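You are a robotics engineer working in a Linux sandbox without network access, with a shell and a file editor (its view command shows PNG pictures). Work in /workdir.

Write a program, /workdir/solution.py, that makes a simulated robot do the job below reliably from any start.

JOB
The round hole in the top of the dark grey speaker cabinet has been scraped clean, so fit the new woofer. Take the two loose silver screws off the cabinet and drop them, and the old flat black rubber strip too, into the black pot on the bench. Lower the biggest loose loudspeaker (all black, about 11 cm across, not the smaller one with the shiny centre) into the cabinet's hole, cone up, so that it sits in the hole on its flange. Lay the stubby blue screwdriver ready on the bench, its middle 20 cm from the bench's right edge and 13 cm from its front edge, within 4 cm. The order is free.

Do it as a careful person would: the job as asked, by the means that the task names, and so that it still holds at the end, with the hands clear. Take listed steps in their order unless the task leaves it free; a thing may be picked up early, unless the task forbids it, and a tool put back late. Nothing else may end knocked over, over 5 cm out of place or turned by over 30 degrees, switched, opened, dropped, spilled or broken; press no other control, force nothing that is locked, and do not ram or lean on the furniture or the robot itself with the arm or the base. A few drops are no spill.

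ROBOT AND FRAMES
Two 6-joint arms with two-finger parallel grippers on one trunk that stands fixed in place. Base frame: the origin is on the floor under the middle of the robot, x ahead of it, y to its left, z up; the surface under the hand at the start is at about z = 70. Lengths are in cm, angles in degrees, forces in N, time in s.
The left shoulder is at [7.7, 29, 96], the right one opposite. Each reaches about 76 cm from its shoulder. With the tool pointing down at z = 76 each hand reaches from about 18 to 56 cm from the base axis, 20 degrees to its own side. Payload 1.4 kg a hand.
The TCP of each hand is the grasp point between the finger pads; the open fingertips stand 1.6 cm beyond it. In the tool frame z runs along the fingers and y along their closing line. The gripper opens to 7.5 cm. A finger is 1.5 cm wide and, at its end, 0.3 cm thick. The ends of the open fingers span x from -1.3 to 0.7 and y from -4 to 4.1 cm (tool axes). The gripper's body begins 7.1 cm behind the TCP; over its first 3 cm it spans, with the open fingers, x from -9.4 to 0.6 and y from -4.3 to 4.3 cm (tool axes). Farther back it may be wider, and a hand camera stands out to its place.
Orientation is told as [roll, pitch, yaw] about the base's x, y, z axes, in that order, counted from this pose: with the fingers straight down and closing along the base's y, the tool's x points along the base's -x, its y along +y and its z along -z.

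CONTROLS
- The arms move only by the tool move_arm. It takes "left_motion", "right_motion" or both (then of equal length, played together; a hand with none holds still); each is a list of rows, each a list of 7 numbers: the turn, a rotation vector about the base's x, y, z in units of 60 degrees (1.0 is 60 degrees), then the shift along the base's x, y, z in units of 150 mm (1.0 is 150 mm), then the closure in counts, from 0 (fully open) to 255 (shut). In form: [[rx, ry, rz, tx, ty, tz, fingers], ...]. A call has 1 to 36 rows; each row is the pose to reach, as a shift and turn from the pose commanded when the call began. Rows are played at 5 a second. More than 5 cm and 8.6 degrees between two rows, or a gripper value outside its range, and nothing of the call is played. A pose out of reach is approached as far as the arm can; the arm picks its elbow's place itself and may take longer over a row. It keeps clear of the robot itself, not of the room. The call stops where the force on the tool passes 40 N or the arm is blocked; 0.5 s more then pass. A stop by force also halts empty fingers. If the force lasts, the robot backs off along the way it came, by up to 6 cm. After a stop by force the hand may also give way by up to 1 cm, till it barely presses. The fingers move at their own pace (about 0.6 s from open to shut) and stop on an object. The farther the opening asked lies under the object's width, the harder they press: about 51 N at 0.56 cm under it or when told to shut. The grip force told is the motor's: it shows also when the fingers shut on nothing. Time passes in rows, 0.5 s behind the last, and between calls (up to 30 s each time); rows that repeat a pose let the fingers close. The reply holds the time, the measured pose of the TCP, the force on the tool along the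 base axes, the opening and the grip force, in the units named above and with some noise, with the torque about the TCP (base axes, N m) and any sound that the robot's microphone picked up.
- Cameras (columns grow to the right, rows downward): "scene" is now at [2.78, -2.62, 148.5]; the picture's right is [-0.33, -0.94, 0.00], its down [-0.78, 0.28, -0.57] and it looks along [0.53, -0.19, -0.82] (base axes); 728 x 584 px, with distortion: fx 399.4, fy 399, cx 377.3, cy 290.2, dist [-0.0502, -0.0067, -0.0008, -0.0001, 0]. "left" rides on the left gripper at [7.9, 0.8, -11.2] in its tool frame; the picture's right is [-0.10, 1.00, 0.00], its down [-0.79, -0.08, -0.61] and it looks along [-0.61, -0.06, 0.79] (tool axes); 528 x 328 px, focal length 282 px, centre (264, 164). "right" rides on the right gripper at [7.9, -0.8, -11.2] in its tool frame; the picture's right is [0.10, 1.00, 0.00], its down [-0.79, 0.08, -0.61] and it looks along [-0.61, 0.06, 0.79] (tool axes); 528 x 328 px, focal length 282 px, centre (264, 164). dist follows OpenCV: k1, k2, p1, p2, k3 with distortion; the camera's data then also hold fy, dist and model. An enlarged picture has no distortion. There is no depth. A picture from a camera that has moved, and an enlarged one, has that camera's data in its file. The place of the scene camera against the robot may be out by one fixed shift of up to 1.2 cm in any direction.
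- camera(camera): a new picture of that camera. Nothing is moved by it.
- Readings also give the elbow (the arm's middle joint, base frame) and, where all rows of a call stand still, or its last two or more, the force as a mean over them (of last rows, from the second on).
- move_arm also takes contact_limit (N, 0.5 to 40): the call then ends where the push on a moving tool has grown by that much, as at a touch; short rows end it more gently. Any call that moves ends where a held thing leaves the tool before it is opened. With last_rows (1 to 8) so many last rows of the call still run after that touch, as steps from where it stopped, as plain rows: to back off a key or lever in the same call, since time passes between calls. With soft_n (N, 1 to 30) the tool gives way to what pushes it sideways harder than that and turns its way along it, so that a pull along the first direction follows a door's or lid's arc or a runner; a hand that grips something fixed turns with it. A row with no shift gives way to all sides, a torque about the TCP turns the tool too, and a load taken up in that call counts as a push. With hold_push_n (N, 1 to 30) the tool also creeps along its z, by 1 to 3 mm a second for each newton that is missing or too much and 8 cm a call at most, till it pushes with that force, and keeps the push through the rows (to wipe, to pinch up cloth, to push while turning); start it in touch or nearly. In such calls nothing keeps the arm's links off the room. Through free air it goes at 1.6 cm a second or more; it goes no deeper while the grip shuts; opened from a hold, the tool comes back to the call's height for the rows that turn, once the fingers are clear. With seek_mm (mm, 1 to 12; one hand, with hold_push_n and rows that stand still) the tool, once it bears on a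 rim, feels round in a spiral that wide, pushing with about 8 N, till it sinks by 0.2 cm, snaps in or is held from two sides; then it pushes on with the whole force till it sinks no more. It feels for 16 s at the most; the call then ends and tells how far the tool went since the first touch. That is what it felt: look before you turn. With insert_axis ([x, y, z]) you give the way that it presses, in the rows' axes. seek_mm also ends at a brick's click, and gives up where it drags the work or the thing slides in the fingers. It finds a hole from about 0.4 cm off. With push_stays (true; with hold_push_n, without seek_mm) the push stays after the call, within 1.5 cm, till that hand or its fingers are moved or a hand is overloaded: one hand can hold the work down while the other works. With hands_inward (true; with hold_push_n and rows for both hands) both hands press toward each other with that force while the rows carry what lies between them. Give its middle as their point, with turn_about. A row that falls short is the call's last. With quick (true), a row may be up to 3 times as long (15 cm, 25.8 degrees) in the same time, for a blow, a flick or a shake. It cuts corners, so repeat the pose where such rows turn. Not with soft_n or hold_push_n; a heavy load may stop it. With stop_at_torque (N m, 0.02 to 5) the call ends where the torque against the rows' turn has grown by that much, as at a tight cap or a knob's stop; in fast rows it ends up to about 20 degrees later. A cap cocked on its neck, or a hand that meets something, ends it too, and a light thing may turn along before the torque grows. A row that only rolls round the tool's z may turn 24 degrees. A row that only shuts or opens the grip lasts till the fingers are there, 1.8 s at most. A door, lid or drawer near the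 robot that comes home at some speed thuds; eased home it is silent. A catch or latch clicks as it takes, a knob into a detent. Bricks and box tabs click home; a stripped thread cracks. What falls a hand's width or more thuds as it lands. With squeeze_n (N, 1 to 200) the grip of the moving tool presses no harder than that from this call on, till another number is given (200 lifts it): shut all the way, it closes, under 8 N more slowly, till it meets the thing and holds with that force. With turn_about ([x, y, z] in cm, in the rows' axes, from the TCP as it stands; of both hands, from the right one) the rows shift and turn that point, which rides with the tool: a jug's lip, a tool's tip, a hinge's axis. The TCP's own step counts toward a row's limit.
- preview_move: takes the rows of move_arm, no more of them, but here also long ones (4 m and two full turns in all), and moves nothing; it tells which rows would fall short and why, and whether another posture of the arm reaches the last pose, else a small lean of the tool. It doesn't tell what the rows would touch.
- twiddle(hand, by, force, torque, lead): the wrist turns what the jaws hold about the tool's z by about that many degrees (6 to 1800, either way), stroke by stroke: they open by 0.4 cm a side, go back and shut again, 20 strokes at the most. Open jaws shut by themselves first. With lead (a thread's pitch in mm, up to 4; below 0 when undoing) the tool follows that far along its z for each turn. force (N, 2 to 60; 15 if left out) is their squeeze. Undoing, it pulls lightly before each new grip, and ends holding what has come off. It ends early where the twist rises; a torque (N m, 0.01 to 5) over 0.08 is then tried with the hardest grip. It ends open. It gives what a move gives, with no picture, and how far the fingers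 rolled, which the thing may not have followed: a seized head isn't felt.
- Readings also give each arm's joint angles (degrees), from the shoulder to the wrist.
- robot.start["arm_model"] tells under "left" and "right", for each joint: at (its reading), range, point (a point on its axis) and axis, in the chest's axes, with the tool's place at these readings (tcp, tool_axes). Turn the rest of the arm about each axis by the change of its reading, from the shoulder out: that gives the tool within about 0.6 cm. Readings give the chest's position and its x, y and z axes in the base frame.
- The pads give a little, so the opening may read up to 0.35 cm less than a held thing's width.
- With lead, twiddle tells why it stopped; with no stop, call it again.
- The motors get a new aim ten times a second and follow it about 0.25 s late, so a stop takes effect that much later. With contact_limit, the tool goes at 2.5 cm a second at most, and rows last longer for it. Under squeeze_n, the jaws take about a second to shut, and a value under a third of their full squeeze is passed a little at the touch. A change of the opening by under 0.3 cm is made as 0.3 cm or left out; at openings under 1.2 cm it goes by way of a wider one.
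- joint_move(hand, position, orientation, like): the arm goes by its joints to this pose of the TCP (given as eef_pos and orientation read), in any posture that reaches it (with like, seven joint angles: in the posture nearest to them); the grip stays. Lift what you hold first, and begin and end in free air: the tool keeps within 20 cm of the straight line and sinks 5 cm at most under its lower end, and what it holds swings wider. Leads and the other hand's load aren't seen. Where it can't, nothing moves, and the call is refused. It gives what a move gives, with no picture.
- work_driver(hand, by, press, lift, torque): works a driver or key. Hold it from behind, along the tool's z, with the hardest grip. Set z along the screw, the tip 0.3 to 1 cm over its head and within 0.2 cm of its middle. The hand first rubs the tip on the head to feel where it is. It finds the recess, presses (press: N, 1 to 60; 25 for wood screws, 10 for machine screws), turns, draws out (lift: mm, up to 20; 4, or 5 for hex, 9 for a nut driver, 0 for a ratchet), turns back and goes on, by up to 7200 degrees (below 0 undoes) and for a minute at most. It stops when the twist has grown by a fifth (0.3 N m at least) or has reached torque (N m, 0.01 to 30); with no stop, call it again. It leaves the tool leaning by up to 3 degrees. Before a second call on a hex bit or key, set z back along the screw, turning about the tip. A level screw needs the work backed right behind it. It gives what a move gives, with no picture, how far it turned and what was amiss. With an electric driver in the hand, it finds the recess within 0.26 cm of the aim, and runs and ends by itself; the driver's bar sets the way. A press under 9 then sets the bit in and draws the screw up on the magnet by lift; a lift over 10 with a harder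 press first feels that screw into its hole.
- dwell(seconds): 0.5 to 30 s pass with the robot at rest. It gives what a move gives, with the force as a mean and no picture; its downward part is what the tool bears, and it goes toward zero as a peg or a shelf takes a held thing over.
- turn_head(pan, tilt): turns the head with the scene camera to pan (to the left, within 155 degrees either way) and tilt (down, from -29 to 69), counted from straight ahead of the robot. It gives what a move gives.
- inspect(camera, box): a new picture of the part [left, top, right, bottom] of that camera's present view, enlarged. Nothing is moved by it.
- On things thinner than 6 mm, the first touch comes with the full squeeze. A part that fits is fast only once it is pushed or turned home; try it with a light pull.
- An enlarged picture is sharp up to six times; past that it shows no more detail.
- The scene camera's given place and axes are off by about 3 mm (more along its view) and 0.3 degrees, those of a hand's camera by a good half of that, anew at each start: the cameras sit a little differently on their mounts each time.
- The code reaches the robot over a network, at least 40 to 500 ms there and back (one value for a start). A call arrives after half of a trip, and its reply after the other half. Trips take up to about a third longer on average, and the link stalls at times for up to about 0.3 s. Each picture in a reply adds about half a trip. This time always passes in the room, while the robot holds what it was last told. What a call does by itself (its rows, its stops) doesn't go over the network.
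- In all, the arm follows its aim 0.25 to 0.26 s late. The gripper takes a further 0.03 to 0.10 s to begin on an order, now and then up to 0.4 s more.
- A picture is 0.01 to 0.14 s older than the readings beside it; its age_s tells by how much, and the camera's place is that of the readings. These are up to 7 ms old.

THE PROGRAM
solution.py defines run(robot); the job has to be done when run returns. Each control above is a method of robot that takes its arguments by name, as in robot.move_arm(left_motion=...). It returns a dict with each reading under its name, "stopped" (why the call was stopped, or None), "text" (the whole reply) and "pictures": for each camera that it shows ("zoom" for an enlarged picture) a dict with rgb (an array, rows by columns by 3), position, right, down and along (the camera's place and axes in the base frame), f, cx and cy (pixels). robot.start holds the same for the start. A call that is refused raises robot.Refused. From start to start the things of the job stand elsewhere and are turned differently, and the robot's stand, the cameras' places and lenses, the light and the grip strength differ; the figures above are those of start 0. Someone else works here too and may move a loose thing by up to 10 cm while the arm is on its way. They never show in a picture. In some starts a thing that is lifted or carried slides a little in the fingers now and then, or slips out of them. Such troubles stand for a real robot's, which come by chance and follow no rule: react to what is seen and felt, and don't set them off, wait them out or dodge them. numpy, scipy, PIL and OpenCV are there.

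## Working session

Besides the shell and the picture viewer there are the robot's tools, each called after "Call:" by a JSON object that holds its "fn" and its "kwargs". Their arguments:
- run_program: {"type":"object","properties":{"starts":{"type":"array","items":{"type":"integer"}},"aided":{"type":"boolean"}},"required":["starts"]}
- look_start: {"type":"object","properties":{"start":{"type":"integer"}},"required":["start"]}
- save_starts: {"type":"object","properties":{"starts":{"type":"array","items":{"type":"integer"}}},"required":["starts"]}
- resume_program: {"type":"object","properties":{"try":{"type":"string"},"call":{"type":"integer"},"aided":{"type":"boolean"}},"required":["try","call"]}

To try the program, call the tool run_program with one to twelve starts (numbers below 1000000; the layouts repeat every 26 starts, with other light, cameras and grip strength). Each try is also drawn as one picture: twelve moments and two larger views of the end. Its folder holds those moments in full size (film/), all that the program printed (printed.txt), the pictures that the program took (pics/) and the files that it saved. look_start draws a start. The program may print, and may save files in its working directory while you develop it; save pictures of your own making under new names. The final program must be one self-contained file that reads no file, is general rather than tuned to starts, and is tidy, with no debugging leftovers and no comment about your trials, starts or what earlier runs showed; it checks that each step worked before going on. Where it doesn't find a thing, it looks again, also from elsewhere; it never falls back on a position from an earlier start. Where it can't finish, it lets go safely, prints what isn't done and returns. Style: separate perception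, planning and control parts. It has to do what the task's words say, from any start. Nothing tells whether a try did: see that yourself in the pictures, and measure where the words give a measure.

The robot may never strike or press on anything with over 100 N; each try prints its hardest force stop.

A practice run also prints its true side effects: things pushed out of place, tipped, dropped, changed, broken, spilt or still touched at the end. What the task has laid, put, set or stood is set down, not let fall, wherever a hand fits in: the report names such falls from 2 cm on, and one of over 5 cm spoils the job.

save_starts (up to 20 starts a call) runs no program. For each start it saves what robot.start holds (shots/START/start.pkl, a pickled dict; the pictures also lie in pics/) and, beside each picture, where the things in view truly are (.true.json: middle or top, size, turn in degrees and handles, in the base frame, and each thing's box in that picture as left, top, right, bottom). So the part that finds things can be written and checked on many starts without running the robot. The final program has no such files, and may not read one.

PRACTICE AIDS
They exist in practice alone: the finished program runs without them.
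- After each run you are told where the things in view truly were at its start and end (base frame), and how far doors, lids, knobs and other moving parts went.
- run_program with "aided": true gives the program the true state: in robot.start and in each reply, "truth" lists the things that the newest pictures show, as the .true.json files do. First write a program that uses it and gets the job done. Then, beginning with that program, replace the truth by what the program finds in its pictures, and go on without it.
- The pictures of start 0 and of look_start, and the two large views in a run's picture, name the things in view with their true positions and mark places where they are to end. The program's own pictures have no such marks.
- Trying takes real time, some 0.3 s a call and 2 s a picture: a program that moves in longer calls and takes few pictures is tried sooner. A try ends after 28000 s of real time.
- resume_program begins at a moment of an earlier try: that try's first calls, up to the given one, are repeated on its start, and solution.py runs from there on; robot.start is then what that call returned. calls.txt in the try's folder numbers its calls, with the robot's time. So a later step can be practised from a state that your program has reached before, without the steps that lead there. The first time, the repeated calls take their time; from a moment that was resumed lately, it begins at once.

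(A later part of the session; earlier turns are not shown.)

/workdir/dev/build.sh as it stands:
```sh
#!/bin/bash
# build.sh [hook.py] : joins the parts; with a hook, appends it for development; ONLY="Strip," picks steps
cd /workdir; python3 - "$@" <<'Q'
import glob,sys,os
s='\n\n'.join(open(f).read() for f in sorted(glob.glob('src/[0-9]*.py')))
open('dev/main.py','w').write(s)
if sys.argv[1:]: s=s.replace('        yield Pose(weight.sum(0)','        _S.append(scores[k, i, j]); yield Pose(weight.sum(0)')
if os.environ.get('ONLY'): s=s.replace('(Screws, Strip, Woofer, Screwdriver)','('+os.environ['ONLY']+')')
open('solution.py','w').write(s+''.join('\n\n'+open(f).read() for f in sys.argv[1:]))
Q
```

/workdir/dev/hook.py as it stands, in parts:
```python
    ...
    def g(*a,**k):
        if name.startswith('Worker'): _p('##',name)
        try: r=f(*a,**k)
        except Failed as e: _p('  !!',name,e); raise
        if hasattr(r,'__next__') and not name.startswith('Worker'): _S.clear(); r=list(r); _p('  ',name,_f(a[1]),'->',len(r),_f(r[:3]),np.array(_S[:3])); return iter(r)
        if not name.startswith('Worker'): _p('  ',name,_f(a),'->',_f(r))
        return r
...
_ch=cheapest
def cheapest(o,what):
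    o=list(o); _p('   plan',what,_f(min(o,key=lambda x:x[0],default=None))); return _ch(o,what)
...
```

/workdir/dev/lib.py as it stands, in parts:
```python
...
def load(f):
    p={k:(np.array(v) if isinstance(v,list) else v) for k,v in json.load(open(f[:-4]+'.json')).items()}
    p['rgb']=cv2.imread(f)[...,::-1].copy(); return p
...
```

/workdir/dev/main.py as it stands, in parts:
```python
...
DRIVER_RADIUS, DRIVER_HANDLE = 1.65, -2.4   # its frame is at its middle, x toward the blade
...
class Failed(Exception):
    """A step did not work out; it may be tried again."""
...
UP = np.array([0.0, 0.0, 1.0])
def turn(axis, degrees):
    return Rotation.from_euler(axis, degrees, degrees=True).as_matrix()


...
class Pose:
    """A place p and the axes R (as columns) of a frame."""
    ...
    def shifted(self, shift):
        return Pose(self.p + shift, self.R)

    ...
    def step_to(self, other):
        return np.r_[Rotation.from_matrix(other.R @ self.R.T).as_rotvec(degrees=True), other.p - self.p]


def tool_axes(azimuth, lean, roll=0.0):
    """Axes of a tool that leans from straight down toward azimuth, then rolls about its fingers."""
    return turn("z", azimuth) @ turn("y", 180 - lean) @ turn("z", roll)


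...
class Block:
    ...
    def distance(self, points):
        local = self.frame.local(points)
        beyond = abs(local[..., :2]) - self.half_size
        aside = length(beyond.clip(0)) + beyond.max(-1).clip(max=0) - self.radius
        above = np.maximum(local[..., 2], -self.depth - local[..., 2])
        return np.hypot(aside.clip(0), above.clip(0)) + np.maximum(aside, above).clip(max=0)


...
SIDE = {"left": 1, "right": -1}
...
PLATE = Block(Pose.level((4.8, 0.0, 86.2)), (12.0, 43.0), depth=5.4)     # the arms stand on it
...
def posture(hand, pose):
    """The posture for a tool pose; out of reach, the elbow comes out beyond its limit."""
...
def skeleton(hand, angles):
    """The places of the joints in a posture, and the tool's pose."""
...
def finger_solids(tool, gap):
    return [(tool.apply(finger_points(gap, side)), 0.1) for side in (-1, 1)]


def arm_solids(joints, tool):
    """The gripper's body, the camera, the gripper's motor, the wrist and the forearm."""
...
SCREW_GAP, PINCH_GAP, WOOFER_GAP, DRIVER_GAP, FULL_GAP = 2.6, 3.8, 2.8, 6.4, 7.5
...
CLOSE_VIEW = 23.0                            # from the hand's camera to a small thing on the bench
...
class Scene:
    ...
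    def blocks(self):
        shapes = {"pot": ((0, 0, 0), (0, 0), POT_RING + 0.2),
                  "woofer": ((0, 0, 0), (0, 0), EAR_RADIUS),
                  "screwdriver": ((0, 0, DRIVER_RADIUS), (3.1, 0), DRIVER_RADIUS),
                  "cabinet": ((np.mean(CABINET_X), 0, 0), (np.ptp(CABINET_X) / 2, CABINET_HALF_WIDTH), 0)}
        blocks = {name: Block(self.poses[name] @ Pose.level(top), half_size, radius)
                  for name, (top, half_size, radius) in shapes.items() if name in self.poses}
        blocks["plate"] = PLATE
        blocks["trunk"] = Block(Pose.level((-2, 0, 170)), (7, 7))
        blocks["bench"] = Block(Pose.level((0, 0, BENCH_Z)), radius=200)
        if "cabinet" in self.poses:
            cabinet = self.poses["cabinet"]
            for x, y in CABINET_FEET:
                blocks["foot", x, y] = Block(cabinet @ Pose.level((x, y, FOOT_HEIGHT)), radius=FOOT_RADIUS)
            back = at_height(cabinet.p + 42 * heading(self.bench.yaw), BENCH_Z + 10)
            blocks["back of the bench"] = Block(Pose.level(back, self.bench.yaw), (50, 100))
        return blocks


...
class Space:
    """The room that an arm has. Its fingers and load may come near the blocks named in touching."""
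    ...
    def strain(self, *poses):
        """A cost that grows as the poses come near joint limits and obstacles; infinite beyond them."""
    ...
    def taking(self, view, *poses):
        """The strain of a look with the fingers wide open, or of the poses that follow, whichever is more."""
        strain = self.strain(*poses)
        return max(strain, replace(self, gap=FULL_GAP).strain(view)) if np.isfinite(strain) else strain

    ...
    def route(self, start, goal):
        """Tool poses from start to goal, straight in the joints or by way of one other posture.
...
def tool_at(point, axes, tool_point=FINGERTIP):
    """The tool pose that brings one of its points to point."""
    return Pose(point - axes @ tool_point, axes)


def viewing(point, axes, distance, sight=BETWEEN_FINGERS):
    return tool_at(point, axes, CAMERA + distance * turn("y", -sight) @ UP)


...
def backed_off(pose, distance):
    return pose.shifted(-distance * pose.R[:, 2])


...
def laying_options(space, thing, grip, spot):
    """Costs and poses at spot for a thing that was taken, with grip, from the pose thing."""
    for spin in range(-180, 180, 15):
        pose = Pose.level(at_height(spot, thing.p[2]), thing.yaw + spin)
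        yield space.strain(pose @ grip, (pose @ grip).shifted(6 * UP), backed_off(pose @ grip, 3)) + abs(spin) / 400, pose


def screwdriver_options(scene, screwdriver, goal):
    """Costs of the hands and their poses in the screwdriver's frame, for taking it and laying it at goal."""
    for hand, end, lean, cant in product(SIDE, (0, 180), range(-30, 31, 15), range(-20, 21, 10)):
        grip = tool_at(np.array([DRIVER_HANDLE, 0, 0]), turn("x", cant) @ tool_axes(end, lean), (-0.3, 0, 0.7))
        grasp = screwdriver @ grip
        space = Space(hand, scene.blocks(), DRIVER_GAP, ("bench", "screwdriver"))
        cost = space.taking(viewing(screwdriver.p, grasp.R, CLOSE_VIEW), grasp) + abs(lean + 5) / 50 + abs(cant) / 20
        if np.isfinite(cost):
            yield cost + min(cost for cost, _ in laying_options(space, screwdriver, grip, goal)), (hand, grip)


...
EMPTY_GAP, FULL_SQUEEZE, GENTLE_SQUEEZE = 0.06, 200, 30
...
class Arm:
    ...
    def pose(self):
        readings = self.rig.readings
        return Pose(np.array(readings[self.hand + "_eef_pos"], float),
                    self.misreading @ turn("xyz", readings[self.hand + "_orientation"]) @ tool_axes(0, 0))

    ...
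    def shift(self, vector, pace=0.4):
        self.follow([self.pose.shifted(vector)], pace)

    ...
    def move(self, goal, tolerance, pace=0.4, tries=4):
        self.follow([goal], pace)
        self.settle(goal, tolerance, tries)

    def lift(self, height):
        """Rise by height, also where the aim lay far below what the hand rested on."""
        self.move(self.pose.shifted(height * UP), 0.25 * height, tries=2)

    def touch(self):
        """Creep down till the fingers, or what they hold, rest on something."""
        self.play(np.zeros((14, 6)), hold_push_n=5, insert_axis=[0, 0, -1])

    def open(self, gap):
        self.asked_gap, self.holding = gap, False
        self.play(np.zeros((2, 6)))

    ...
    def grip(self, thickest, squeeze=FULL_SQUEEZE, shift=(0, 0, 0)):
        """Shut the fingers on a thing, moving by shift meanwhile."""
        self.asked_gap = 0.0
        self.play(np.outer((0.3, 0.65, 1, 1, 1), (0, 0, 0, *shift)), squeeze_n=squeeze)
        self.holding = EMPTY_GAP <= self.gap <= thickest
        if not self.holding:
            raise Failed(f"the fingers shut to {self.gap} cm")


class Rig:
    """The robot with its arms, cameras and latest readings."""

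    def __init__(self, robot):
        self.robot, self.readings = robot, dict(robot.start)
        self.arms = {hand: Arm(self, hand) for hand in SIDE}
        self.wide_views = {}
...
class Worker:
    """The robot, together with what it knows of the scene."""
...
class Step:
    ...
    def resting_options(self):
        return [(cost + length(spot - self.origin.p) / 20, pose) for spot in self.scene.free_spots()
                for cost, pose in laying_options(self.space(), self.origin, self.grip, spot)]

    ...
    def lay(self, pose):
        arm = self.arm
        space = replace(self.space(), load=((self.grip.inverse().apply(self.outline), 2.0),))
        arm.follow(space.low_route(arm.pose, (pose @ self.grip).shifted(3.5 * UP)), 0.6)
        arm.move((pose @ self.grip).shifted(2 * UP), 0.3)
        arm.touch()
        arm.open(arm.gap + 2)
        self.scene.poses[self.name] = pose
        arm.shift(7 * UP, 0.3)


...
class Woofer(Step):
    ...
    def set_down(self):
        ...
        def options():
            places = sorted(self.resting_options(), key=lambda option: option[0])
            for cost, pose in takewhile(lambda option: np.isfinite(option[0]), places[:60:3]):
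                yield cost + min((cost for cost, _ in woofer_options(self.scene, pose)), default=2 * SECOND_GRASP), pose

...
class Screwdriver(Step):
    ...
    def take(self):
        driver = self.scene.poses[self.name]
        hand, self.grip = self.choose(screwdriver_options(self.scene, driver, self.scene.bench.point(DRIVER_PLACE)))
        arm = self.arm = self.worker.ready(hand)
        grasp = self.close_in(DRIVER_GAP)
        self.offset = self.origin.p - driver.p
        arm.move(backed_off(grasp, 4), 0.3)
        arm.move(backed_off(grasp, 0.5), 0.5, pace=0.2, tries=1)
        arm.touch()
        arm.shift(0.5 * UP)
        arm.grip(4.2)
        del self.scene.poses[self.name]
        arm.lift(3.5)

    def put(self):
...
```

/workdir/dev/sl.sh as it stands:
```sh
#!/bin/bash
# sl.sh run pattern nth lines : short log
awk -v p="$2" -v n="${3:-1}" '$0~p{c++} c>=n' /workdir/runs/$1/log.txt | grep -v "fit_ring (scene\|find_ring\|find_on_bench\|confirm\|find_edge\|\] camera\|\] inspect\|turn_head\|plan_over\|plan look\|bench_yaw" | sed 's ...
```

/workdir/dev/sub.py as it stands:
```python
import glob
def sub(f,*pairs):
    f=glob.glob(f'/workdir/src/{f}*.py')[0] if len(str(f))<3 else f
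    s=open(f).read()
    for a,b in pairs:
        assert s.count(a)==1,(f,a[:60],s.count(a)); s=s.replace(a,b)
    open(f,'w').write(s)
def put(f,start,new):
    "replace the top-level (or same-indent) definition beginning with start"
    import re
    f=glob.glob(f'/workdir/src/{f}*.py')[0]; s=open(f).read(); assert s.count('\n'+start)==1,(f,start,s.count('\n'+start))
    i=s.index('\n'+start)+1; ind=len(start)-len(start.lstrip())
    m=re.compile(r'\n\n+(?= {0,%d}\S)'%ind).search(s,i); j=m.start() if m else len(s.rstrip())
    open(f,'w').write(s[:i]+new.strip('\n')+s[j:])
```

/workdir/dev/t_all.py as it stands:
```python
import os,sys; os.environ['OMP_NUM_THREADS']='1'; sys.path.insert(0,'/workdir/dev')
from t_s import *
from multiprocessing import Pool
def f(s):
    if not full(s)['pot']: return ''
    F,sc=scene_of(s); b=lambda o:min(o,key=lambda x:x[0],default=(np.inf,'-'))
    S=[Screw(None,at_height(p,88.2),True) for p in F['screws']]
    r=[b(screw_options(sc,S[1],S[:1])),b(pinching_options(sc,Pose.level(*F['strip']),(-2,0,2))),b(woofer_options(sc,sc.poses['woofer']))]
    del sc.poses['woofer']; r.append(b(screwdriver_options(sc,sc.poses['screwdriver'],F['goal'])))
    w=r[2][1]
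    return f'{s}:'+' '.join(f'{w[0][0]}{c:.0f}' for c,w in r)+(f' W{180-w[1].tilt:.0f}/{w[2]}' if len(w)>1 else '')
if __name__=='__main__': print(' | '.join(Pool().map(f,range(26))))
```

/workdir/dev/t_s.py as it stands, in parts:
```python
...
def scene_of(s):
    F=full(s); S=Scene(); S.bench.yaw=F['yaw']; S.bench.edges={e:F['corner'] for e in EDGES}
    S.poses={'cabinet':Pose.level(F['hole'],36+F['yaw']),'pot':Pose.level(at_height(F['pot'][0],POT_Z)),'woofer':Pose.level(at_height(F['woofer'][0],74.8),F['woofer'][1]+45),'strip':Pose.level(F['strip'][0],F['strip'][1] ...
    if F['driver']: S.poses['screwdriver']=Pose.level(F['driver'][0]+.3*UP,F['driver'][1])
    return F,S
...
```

```bash
cd /workdir && bash dev/sl.sh 032_start106 "Screwdriver.take" 1 22; echo; bash dev/sl.sh 036_start136 "Screwdriver.take" 1 20; echo;  bash dev/sl.sh 036_start138 "Strip.take" 1 44 | grep -v fit_woofer
```

```text
## Screwdriver.take
 plan reach it (7.14 (right <[-2.29 0.26 0.71] y5 t155.2>))
 [160] r 2r [0. 0. 0.] -> [26.24 -42.88 88.06] az75/16 F [1.2, -0.6, 0.1] gap 7.48 
 [161] r 31r [-5.31 10.52 30.21] -> [20.77 -32.15 118.22] az-1/61 F [-1.5, -2.3, -0.4] gap 7.48 
 [162] r 31r [2.36 -5.91 -37.54] -> [23.4 -38.19 80.68] az-145/25 F [1.2, -1.9, 0.5] gap 7.48 
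 [164] r 2r [0. 0. 0.] -> [23.41 -38.2 80.66] az-145/25 F [-0.6, 0.2, 1.2] gap 6.38 
 [165] r 10r [-3.54 3.76 -4.58] -> [20.68 -35.27 77.03] az-143/25 F [-0.1, -1.6, 1.3] gap 6.38 
 [166] r 3r [-0.48 0.53 -0.52] -> [20.67 -35.27 77.03] az-143/26 F [1.4, -1.8, 2.8] gap 6.38 
 [167] r 3r [-0.47 0.53 -0.52] -> [20.67 -35.27 77.02] az-143/26 F [0.8, -1.5, 2.0] gap 6.38 
 [168] r 3r [-0.47 0.53 -0.51] -> [20.67 -35.27 77.02] az-143/26 F [0.7, -0.2, 2.1] gap 6.38 
 [169] r 3r [-0.47 0.53 -0.51] -> [20.66 -35.27 77.02] az-143/26 F [0.9, -1.0, 2.7] gap 6.38 
 [170] r 12r [-1.8 -0.13 -3.92] -> [20.66 -35.27 77.02] az-143/26 F [0.1, -2.0, 2.2] gap 6.38 
 [171] r 6r [-1.29 -0.09 -2.74] -> [20.65 -35.26 77.02] az-143/26 F [-0.5, -2.0, 1.4] gap 6.38 
 [172] r 14r [0. 0. 0.] -> [20.31 -35.28 72.69] az-143/26 F [-1.2, -0.9, 1.6] gap 6.38 T
 [173] r 3r [0.32 0.05 0.82] -> [20.68 -35.2 73.14] az-143/25 F [0.7, -0.8, -2.6] gap 6.38 
 [174] r 4r [0. 0. 0.] -> [19.99 -35.31 73.47] az-145/27 F [-0.1, 0.4, -0.1] gap 3.3 squeeze_n
 [175] r 6r [0.22 0.04 3.53] -> [20.8 -35.11 76.57] az-143/25 F [0.3, -1.0, -2.6] gap 3.28 
 [176] r 3r [-0.69 -0.24 0.3] -> [20.48 -35.23 76.87] az-144/25 F [1.0, 1.6, -3.2] gap 3.28 
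## Screwdriver.put
 plan lay it in its place (1.93 <[20.49 -25.14 71.95] y-121 t0.0>)
 [177] r 16r [1.43 12.11 -0.93] -> [22.14 -23.26 76.06] az-174/25 F [-1.6, -1.2, 0.5] gap 3.28 
 [178] r 4r [-0.24 -0.15 -1.55] -> [21.93 -23.23 74.64] az-173/25 F [-0.6, 0.2, 1.6] gap 3.28 

## Screwdriver.take
 plan reach it (3.80 (right <[-2.7 0. 0.7] y180 t180.0>))
 [134] r 2r [0. 0. 0.] -> [14.79 -51.85 103.97] az-68/22 F [-0.2, -0.6, -0.4] gap 7.5 
 [135] r 33r [32.27 44.31 -23.25] -> [47.26 -7.75 81.36] az-105/1 F [-4.6, -2.2, 0.7] gap 7.5 
 [137] r 2r [0. 0. 0.] -> [47.37 -7.69 81.33] az-68/0 F [0.8, 0.1, 1.0] gap 6.4 
 [138] r 8r [-0.66 1.22 -4.96] -> [46.7 -6.64 76.26] az-139/1 F [-5.6, -4.5, 0.5] gap 6.4 
 [139] r 3r [0.33 0.26 0.82] -> [46.81 -6.49 76.25] az-139/0 F [2.3, 0.0, -0.7] gap 6.4 
 [140] r 3r [0.03 0.05 0.31] -> [46.66 -6.46 76.33] az-150/1 F [-0.8, -0.4, -2.4] gap 6.4 
 [141] r 3r [0.26 0. 0.24] -> [46.83 -6.44 76.46] az-172/0 F [-3.7, -3.4, 0.0] gap 6.4 
 [142] r 10r [-0.44 -0.18 -4.29] -> [46.79 -6.3 73.53] az32/1 F [-1.0, -1.2, 1.5] gap 6.4 
 [143] r 14r [0. 0. 0.] -> [46.86 -6.31 71.61] az30/1 F [-4.4, -1.8, 6.2] gap 6.4 T
 [144] r 3r [0.45 0.21 1.46] -> [46.98 -6.22 71.7] az32/1 F [-9.0, -4.5, 3.0] gap 6.4 
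 [145] r 5r [0. 0. 0.] -> [47.14 -6.14 71.74] az25/1 F [2.8, 1.6, 0.2] gap 3.46 squeeze_n
 [146] r 6r [0.27 0.12 3.7] -> [46.95 -6.27 74.] az26/1 F [2.3, 0.9, -3.7] gap 3.46 
 [147] r 3r [0.11 0.14 0.87] -> [46.98 -6.26 74.81] az27/0 F [-0.2, -0.5, -3.3] gap 3.46 
## Screwdriver.put
 plan lay it in its place (1.85 <[39.68 3.56 71.95] y-49 t0.0>)
 [148] r 14r [-9.12 11.84 1.33] -> [40.21 3.75 76.44] az28/1 F [-0.3, 0.2, -0.2] gap 0.0 stopped in row 11 (right hand): the held 
 !! Screwdriver.put it slipped out of the fingers
## Step.let_go

## Strip.take
 plan reach it (6.27 (left <[0.28 0. 1.58] y180 t170.0>))
 [74] l 2r [0. 0. 0.] -> [15.14 51.98 104.34] az69/23 F [0.7, -0.4, -1.9] gap 7.5 
 [75] l 25r [13.41 -35. -25.06] -> [28.98 17.02 79.89] az180/10 F [-2.8, 2.4, 2.9] gap 7.5 
 [77] l 2r [0. 0. 0.] -> [28.99 16.98 79.84] az180/10 F [0.3, 0.7, 1.3] gap 3.8 
 [78] l 10r [2.5 0.47 -5.99] -> [30.86 17.24 73.82] az-179/10 F [-2.1, 1.3, 0.5] gap 3.8 
 [79] l 3r [0.18 0.21 -0.04] -> [31.14 17.55 73.74] az-178/10 F [-4.9, 1.2, 2.8] gap 3.8 
 [80] l 14r [0. 0. 0.] -> [31.2 17.54 71.41] az-179/11 F [-3.6, 1.1, 7.3] gap 3.8 T
 [81] l 2r [0. 0. 0.] -> [31.23 17.73 71.42] az-179/11 F [0.3, 0.1, 7.0] gap 1.79 
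 [82] l 14r [0. 0. 0.] -> [31.22 17.7 71.38] az-179/11 F [-1.2, 0.9, 9.0] gap 1.79 T
 [83] l 5r [0. 0. 0.] -> [31.23 17.68 71.39] az-179/11 F [3.2, 0.6, 7.8] gap 1.13 squeeze_n
 [84] l 9r [0.31 -0.11 6.57] -> [31.14 17.72 75.66] az-178/10 F [-0.6, 0.5, -0.4] gap 0.0 stopped in row 8 (left hand): the held t
 !! Strip.take it slipped out of the fingers
## Step.let_go
 [85] l 2r [0. 0. 0.] -> [31.13 17.7 75.66] az-178/10 F [0.4, 1.3, -0.2] gap 1.0 
 [86] l 8r [0.25 -0.09 5.57] -> [31.05 17.83 80.92] az-178/10 F [0.0, -0.2, -2.4] gap 1.0 
## Strip.done
 [87] l 25r [-16.39 34.06 23.2] -> [15.17 51.79 104.19] az67/23 F [0.6, -0.1, -1.8] gap 1.0 
 TRUE black rubber strip [30.2, 20.0, 70.1] 18.0 180
## Strip.take
 plan reach it (6.70 (left <[0.28 0. 1.58] y180 t170.0>))
 [93] l 2r [0. 0. 0.] -> [15.12 51.8 104.24] az68/23 F [1.2, 0.8, 0.3] gap 7.49 
 [94] l 24r [13.11 -33.26 -24.74] -> [28.39 18.39 79.95] az-162/10 F [0.5, 0.0, 1.3] gap 7.49 
 [96] l 2r [0. 0. 0.] -> [28.36 18.37 79.94] az-162/10 F [-1.0, 1.1, 1.5] gap 3.71 
 [97] l 10r [2.6 1.31 -6.16] -> [30.43 19.53 73.84] az-162/10 F [-5.1, 1.4, 2.9] gap 3.71 
 [98] l 3r [0.26 0.07 -0.04] -> [30.78 19.61 73.68] az-162/10 F [-2.7, -0.2, 2.7] gap 3.71 
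 [99] l 14r [0. 0. 0.] -> [30.83 19.59 71.38] az-162/11 F [-2.2, 0.1, 6.9] gap 3.71 T
 [100] l 2r [0. 0. 0.] -> [30.9 19.59 71.39] az-162/10 F [-0.3, -0.6, 6.8] gap 1.89 
 [101] l 14r [0. 0. 0.] -> [30.9 19.59 71.36] az-162/10 F [-1.7, -0.2, 10.5] gap 1.89 T
 [102] l 5r [0. 0. 0.] -> [30.98 19.58 71.36] az-162/10 F [-1.4, 0.4, 8.4] gap 0.0 squeeze_n
 !! Strip.take the fingers shut to 0.0 cm
## Step.let_go
 [103] l 2r [0. 0. 0.] -> [30.97 19.49 71.51] az-161/11 F [1.4, -0.1, 0.6] gap 1.0 
 [104] l 8r [0.32 -0.08 5.48] -> [31.03 19.67 75.31] az-160/10 F [1.2, -1.0, -2.7] gap 1.0 
## Strip.done
 [105] l 25r [-16.25 32.42 28.69] -> [15.02 52.11 103.99] az69/22 F [0.3, 0.5, -2.1] gap 1.0 
 TRUE black rubber strip [31.5, 10.5, 70.1] 29.0 180
## Strip.take
 plan reach it (6.09 (left <[0.28 0. 1.58] y180 t170.0>))
 [111] l 2r [0. 0. 0.] -> [15.02 52.13 104.02] az69/22 F [0.5, -1.7, -2.2] gap 7.5 
 [112] l 29r [14.4 -42.96 -24.95] -> [29.55 9.3 79.57] az-157/10 F [-4.5, 1.9, 2.3] gap 7.5 
 [114] l 2r [0. 0. 0.] -> [29.5 9.24 79.55] az-157/10 F [0.1, 0.7, 0.0] gap 3.74 
```

```bash
cd /workdir && cat > dev/x5.py <<'E'
def run(robot):
    import re,pickle
    w=Worker(robot); arm=w.rig.arms['right']; rng=np.random.default_rng(1); out=[]
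    sp=Space('right',{'plate':PLATE},6.4)
    while len(out)<70:
        R=turn('z',rng.uniform(-180,180))@turn('x',rng.uniform(-30,30))@tool_axes(0,rng.uniform(-30,30))
        a=Pose(np.array([33,rng.uniform(-42,-10),rng.uniform(71.5,79)]),R); b=a.shifted(np.array([-20.,0,0]))
        if not np.isfinite(sp.strain(a)): continue
        path=sp.route(arm.pose,a)+[a.shifted((b.p-a.p)*k/8) for k in range(1,9)]
        rows=[[*map(float,arm.pose.step_to(p)/(60,60,60,15,15,15)),37] for p in path]
        try: t=robot.preview_move(right_motion=rows)['text']
        except robot.Refused as e: t='REF '+str(e)
        out.append((a.p,a.R,len(rows),t))
    pickle.dump(out,open('prev.pkl','wb'))
E
bash dev/build.sh dev/x5.py
```

```text
(no output)
```

Call:
{"fn": "run_program", "kwargs": {"starts": [135], "aided": true}}

```text
start 135: the program ran to its end; ended at 28 s after 70 calls; force stops 0; side effects: none; picture: runs/039_start135/film.png
truly, at the start (base frame, cm): black rubber strip middle [37.6, 14.6, 70.1], turned 142.0 degrees; new four-inch woofer middle [31.9, -3.1, 72.4], turned -124.0 degrees; round woofer hole top [68.8, -3.7, 82.3], turned -54.0 degrees; stubby screwdriver middle [47.2, -13.4, 71.6], turned -63.0 degrees; low black pot middle [52.9, 28.0, 74.3], turned 67.0 degrees; iron socket switch middle [27.2, -5.0, 61.1], turned to -12.0 degrees (shut -12.0, open 12.0); right bench drawer middle [42.5, 23.0, 59.7], slid to 0.0 (shut 0.0, open 28.0)
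truly, at the end (base frame, cm): black rubber strip middle [37.6, 14.6, 70.1], turned 142.0 degrees; new four-inch woofer middle [31.9, -3.1, 72.4], turned -124.0 degrees; round woofer hole top [68.8, -3.7, 82.3], turned -54.0 degrees; stubby screwdriver middle [47.2, -13.4, 71.6], turned -63.0 degrees; low black pot middle [52.9, 28.0, 74.3], turned 67.0 degrees; iron socket switch middle [27.2, -5.0, 61.1], turned to -12.0 degrees (shut -12.0, open 12.0); right bench drawer middle [42.5, 23.0, 59.7], slid to 0.0 (shut 0.0, open 28.0)
truly, parts that move: iron socket switch turns from -12 (shut) to 12 (open) degrees: -12 at the start, -12 to -12 on the way, -12 at the end; right bench drawer slides from 0 (shut) to 280 (open) mm: 0 at the start, 0 to 0 on the way, 0 at the end
```

```bash
cd /workdir && cat > /tmp/d2.py <<'E'
import sys,pickle,re; sys.path.insert(0,'/workdir/dev')
from t_s import *
out=pickle.load(open('/workdir/runs/039_start135/prev.pkl','rb'))
print(out[0][3][:700]); print(out[1][3][:500])
E
python3 /tmp/d2.py
```

```text
right hand would fall short: row 24, 25, 26 (row 24: the arm would meet the robot's body; short by 2.5 cm and 0.0 degrees; no clear posture reaches the last pose from here)
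right hand would fall short: row 21, 22, 23, 24, 25, 26 (row 21: the arm would meet the robot's body; short by 1.6 cm and 0.0 degrees; no clear posture reaches the last pose from here)
```

```bash
cd /workdir && cat > /tmp/d2.py <<'E'
import sys,pickle,re; sys.path.insert(0,'/workdir/dev')
from t_s import *
out=pickle.load(open('/workdir/runs/039_start135/prev.pkl','rb')); res=[]
for p,R,n,t in out:
    m=re.search(r"\(row (\d+): (.*?); short by ([\d.]+)",t)
    if not m or int(m[1])<=n-8 or 'body' not in m[2]: continue
    x=33-2.5*(int(m[1])-(n-8))+float(m[3]); P=Pose(np.array([x,p[1],p[2]]),R)
    j,tl=skeleton('right',posture('right',P))
    d=np.array([(PLATE.distance(pts)-rad).min() for pts,rad in arm_solids(j,tl)+finger_solids(tl,6.4)])
    res.append((int(d.argmin()),round(d.min(),1),float(m[3])))
for k in range(7): print(k,sorted(r[1] for r in res if r[0]==k))
E
python3 /tmp/d2.py | sed 's/np.float64//g; s/[()]//g'
```

```text
0 [-1.1, -0.6, -0.2, 0.0, 0.6]
1 [-2.1, -2.1, -2.0, -1.6, -1.4, -1.3, -1.3, -1.3, -1.3, -1.2, -1.1, -0.9, -0.8, -0.7, -0.6, -0.6, -0.5, -0.4, -0.4, -0.4, -0.3, -0.3, -0.2, -0.2, -0.2, -0.1, -0.1, -0.1, 0.0, 0.0, 0.2, 0.4, 0.4, 0.4, 0.5, 0.5, 0.6, 0.9]
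2 []
3 [-1.6, -1.5]
4 []
5 [-0.1, 0.0, 0.1, 0.2, 0.2, 0.3, 0.4, 0.4, 0.5, 0.6, 0.6, 0.7, 0.8]
6 [-0.3, 0.1, 0.1, 0.1, 0.3, 0.3, 0.3, 0.4, 0.4, 0.6, 0.6, 0.6]
```

```bash
cd /workdir && python3 - <<'E'
import sys; sys.path.insert(0,'dev')
from sub import *
put(3,'def screwdriver_options(','''
def handle_options(space, screwdriver):
    """Costs and tool poses, in the screwdriver's frame, for gripping its handle."""
    for end, skew, lean, cant in product((0, 180), (-20, 0, 20), range(-30, 31, 15), range(-40, 41, 10)):
        grip = tool_at(np.array([DRIVER_HANDLE, 0, 0]), turn("x", cant) @ tool_axes(end + skew, lean), (-0.3, 0, 0.7))
        grasp = screwdriver @ grip
        strain = space.taking(viewing(screwdriver.p, grasp.R, CLOSE_VIEW), grasp, backed_off(grasp, 4))
        yield strain + abs(lean + 5) / 50 + (cant / 20) ** 2 + abs(skew) / 15, grip


def screwdriver_options(scene, screwdriver, goal):
    """Costs of the hands and their grips for taking the screwdriver and laying it at goal."""
    for hand in SIDE:
        space = Space(hand, scene.blocks(), DRIVER_GAP, ("bench", "screwdriver"))
        for cost, grip in ranked(handle_options(space, screwdriver))[:40]:
            yield cost + min(cost for cost, _ in laying_options(space, screwdriver, grip, goal)), (hand, grip)
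''')
put(3,'def cheapest(','''
def ranked(options):
    """The feasible ones among (cost, plan) pairs, the cheapest first."""
    return sorted((option for option in options if np.isfinite(option[0])), key=lambda option: option[0])


def cheapest(options, what):
    for _, plan in ranked(options):
        return plan
    raise Failed(f"no way to {what}")
''')
sub(3,('blocks["plate"] = PLATE\n','blocks["plate"] = replace(PLATE, radius=0.5)\n'))
sub(6,('''            places = sorted(self.resting_options(), key=lambda option: option[0])
            for cost, pose in takewhile(lambda option: np.isfinite(option[0]), places[:60:3]):
''','''            for cost, pose in ranked(self.resting_options())[:60:3]:
'''),
('''        arm.touch()
        arm.open(1.8)
        arm.touch()
        arm.grip(1.7, GENTLE_SQUEEZE)
''','''        arm.grip_on_ground(1.8, GENTLE_SQUEEZE)
'''),
('''        arm.move(backed_off(grasp, 0.5), 0.5, pace=0.2, tries=1)
        arm.touch()
        arm.shift(0.5 * UP)
        arm.grip(4.2)
''','''        arm.move(backed_off(grasp, 1), 0.5, pace=0.2, tries=1)
        arm.grip_on_ground(4.4)
'''))
sub(4,('''            raise Failed(f"the fingers shut to {self.gap} cm")
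''','''            raise Failed(f"the fingers shut to {self.gap} cm")

    def grip_on_ground(self, width, squeeze=FULL_SQUEEZE):
        """Grip a thing narrower than width as low as the ground lets both fingertips come."""
        self.touch()
        self.open(width)
        self.touch()
        self.grip(width - 0.1, squeeze)
'''))
E
bash dev/build.sh dev/hook.py; time python3 dev/t_all.py
cat > /tmp/d.py <<'E'
import sys; sys.path.insert(0,'/workdir/dev')
from t_s import *
F,sc=scene_of(2); del sc.poses['woofer']
for dx in (0.7,0,-0.7,-1.4):
  drv=sc.poses['screwdriver'].shifted(np.array([dx,0,0]))
  print(dx,[(round(float(c),1),Rotation.from_matrix(g.R@turn('y',180)).as_euler('XZY',degrees=True).round()) for c,(h,g) in ranked(screwdriver_options(sc,drv,F['goal']))[:3]])
E
python3 /tmp/d.py
```

```text
0:l10 l7 l9 r4 W60/20 | 1:l9 l7 l7 r4 W65/0 | 2:r8 r6 l40 r9 W80/-30 | 3:l10 l7 l5 r4 W70/10 | 4:l11 l6 l10 r4 W55/10 | 5:l11 l6 l6 r4 W70/-10 | 6:l10 l11 l8 r4 W75/-30 | 7:l9 l14 l9 r4 W55/10 | 8:l10 l6 l5 r4 W70/0 | 9:l10 l8 l10 r4 W60/20 | 10:l11 l6 l7 r4 W65/20 | 11:l10 l9 l7 r4 W70/20 | 12:l11 l7 r7 r4 W70/20 | 13:l11 l6 l7 r4 W65/-10 | 14:l10 l6 l7 r4 W70/20 | 15:l11 l7 l8 r4 W60/-20 | 16:l9 l8 r12 r4 W55/20 | 17:l11 l8 l10 r4 W75/30 | 18:l11 l7 l5 r4 W70/0 | 19:l11 l9 l9 r4 W55/0 | 20:l10 l8 l7 r4 W60/0 | 21:l10 l6 l6 r4 W70/-10 |  | 23:l10 l6 r11 r4 W55/0 | 24:l11 l6 l8 r4 W60/10 | 25:l10 l6 l9 r4 W60/10
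0.7 [(7.2, array([ 150.,    0., -165.])), (7.5, array([150.,   0., 180.])), (8.5, array([ 160.,   20., -165.]))]
0 [(9.4, array([-30.,   0., -15.])), (9.4, array([ 150.,   20., -165.])), (9.6, array([ 150.,    0., -165.]))]
-0.7 [(10.0, array([-40.,   0., -30.])), (10.9, array([ 150.,   20., -165.])), (13.3, array([ 150.,    0., -150.]))]
-1.4 [(10.9, array([-40.,   0., -30.])), (10.9, array([ 140.,    0., -165.])), (13.5, array([ 150.,   20., -165.]))]
real	2m50.736s
user	5m20.402s
sys	0m0.195s
```

```bash
cd /workdir && python3 - <<'E'
import sys; sys.path.insert(0,'dev')
from sub import *
sub(6,('''        arm.lift(3.5)
''','''        arm.move(backed_off(grasp, 4), 1.0, tries=2)
'''))
E
bash dev/build.sh dev/hook.py
```

```text
(no output)
```

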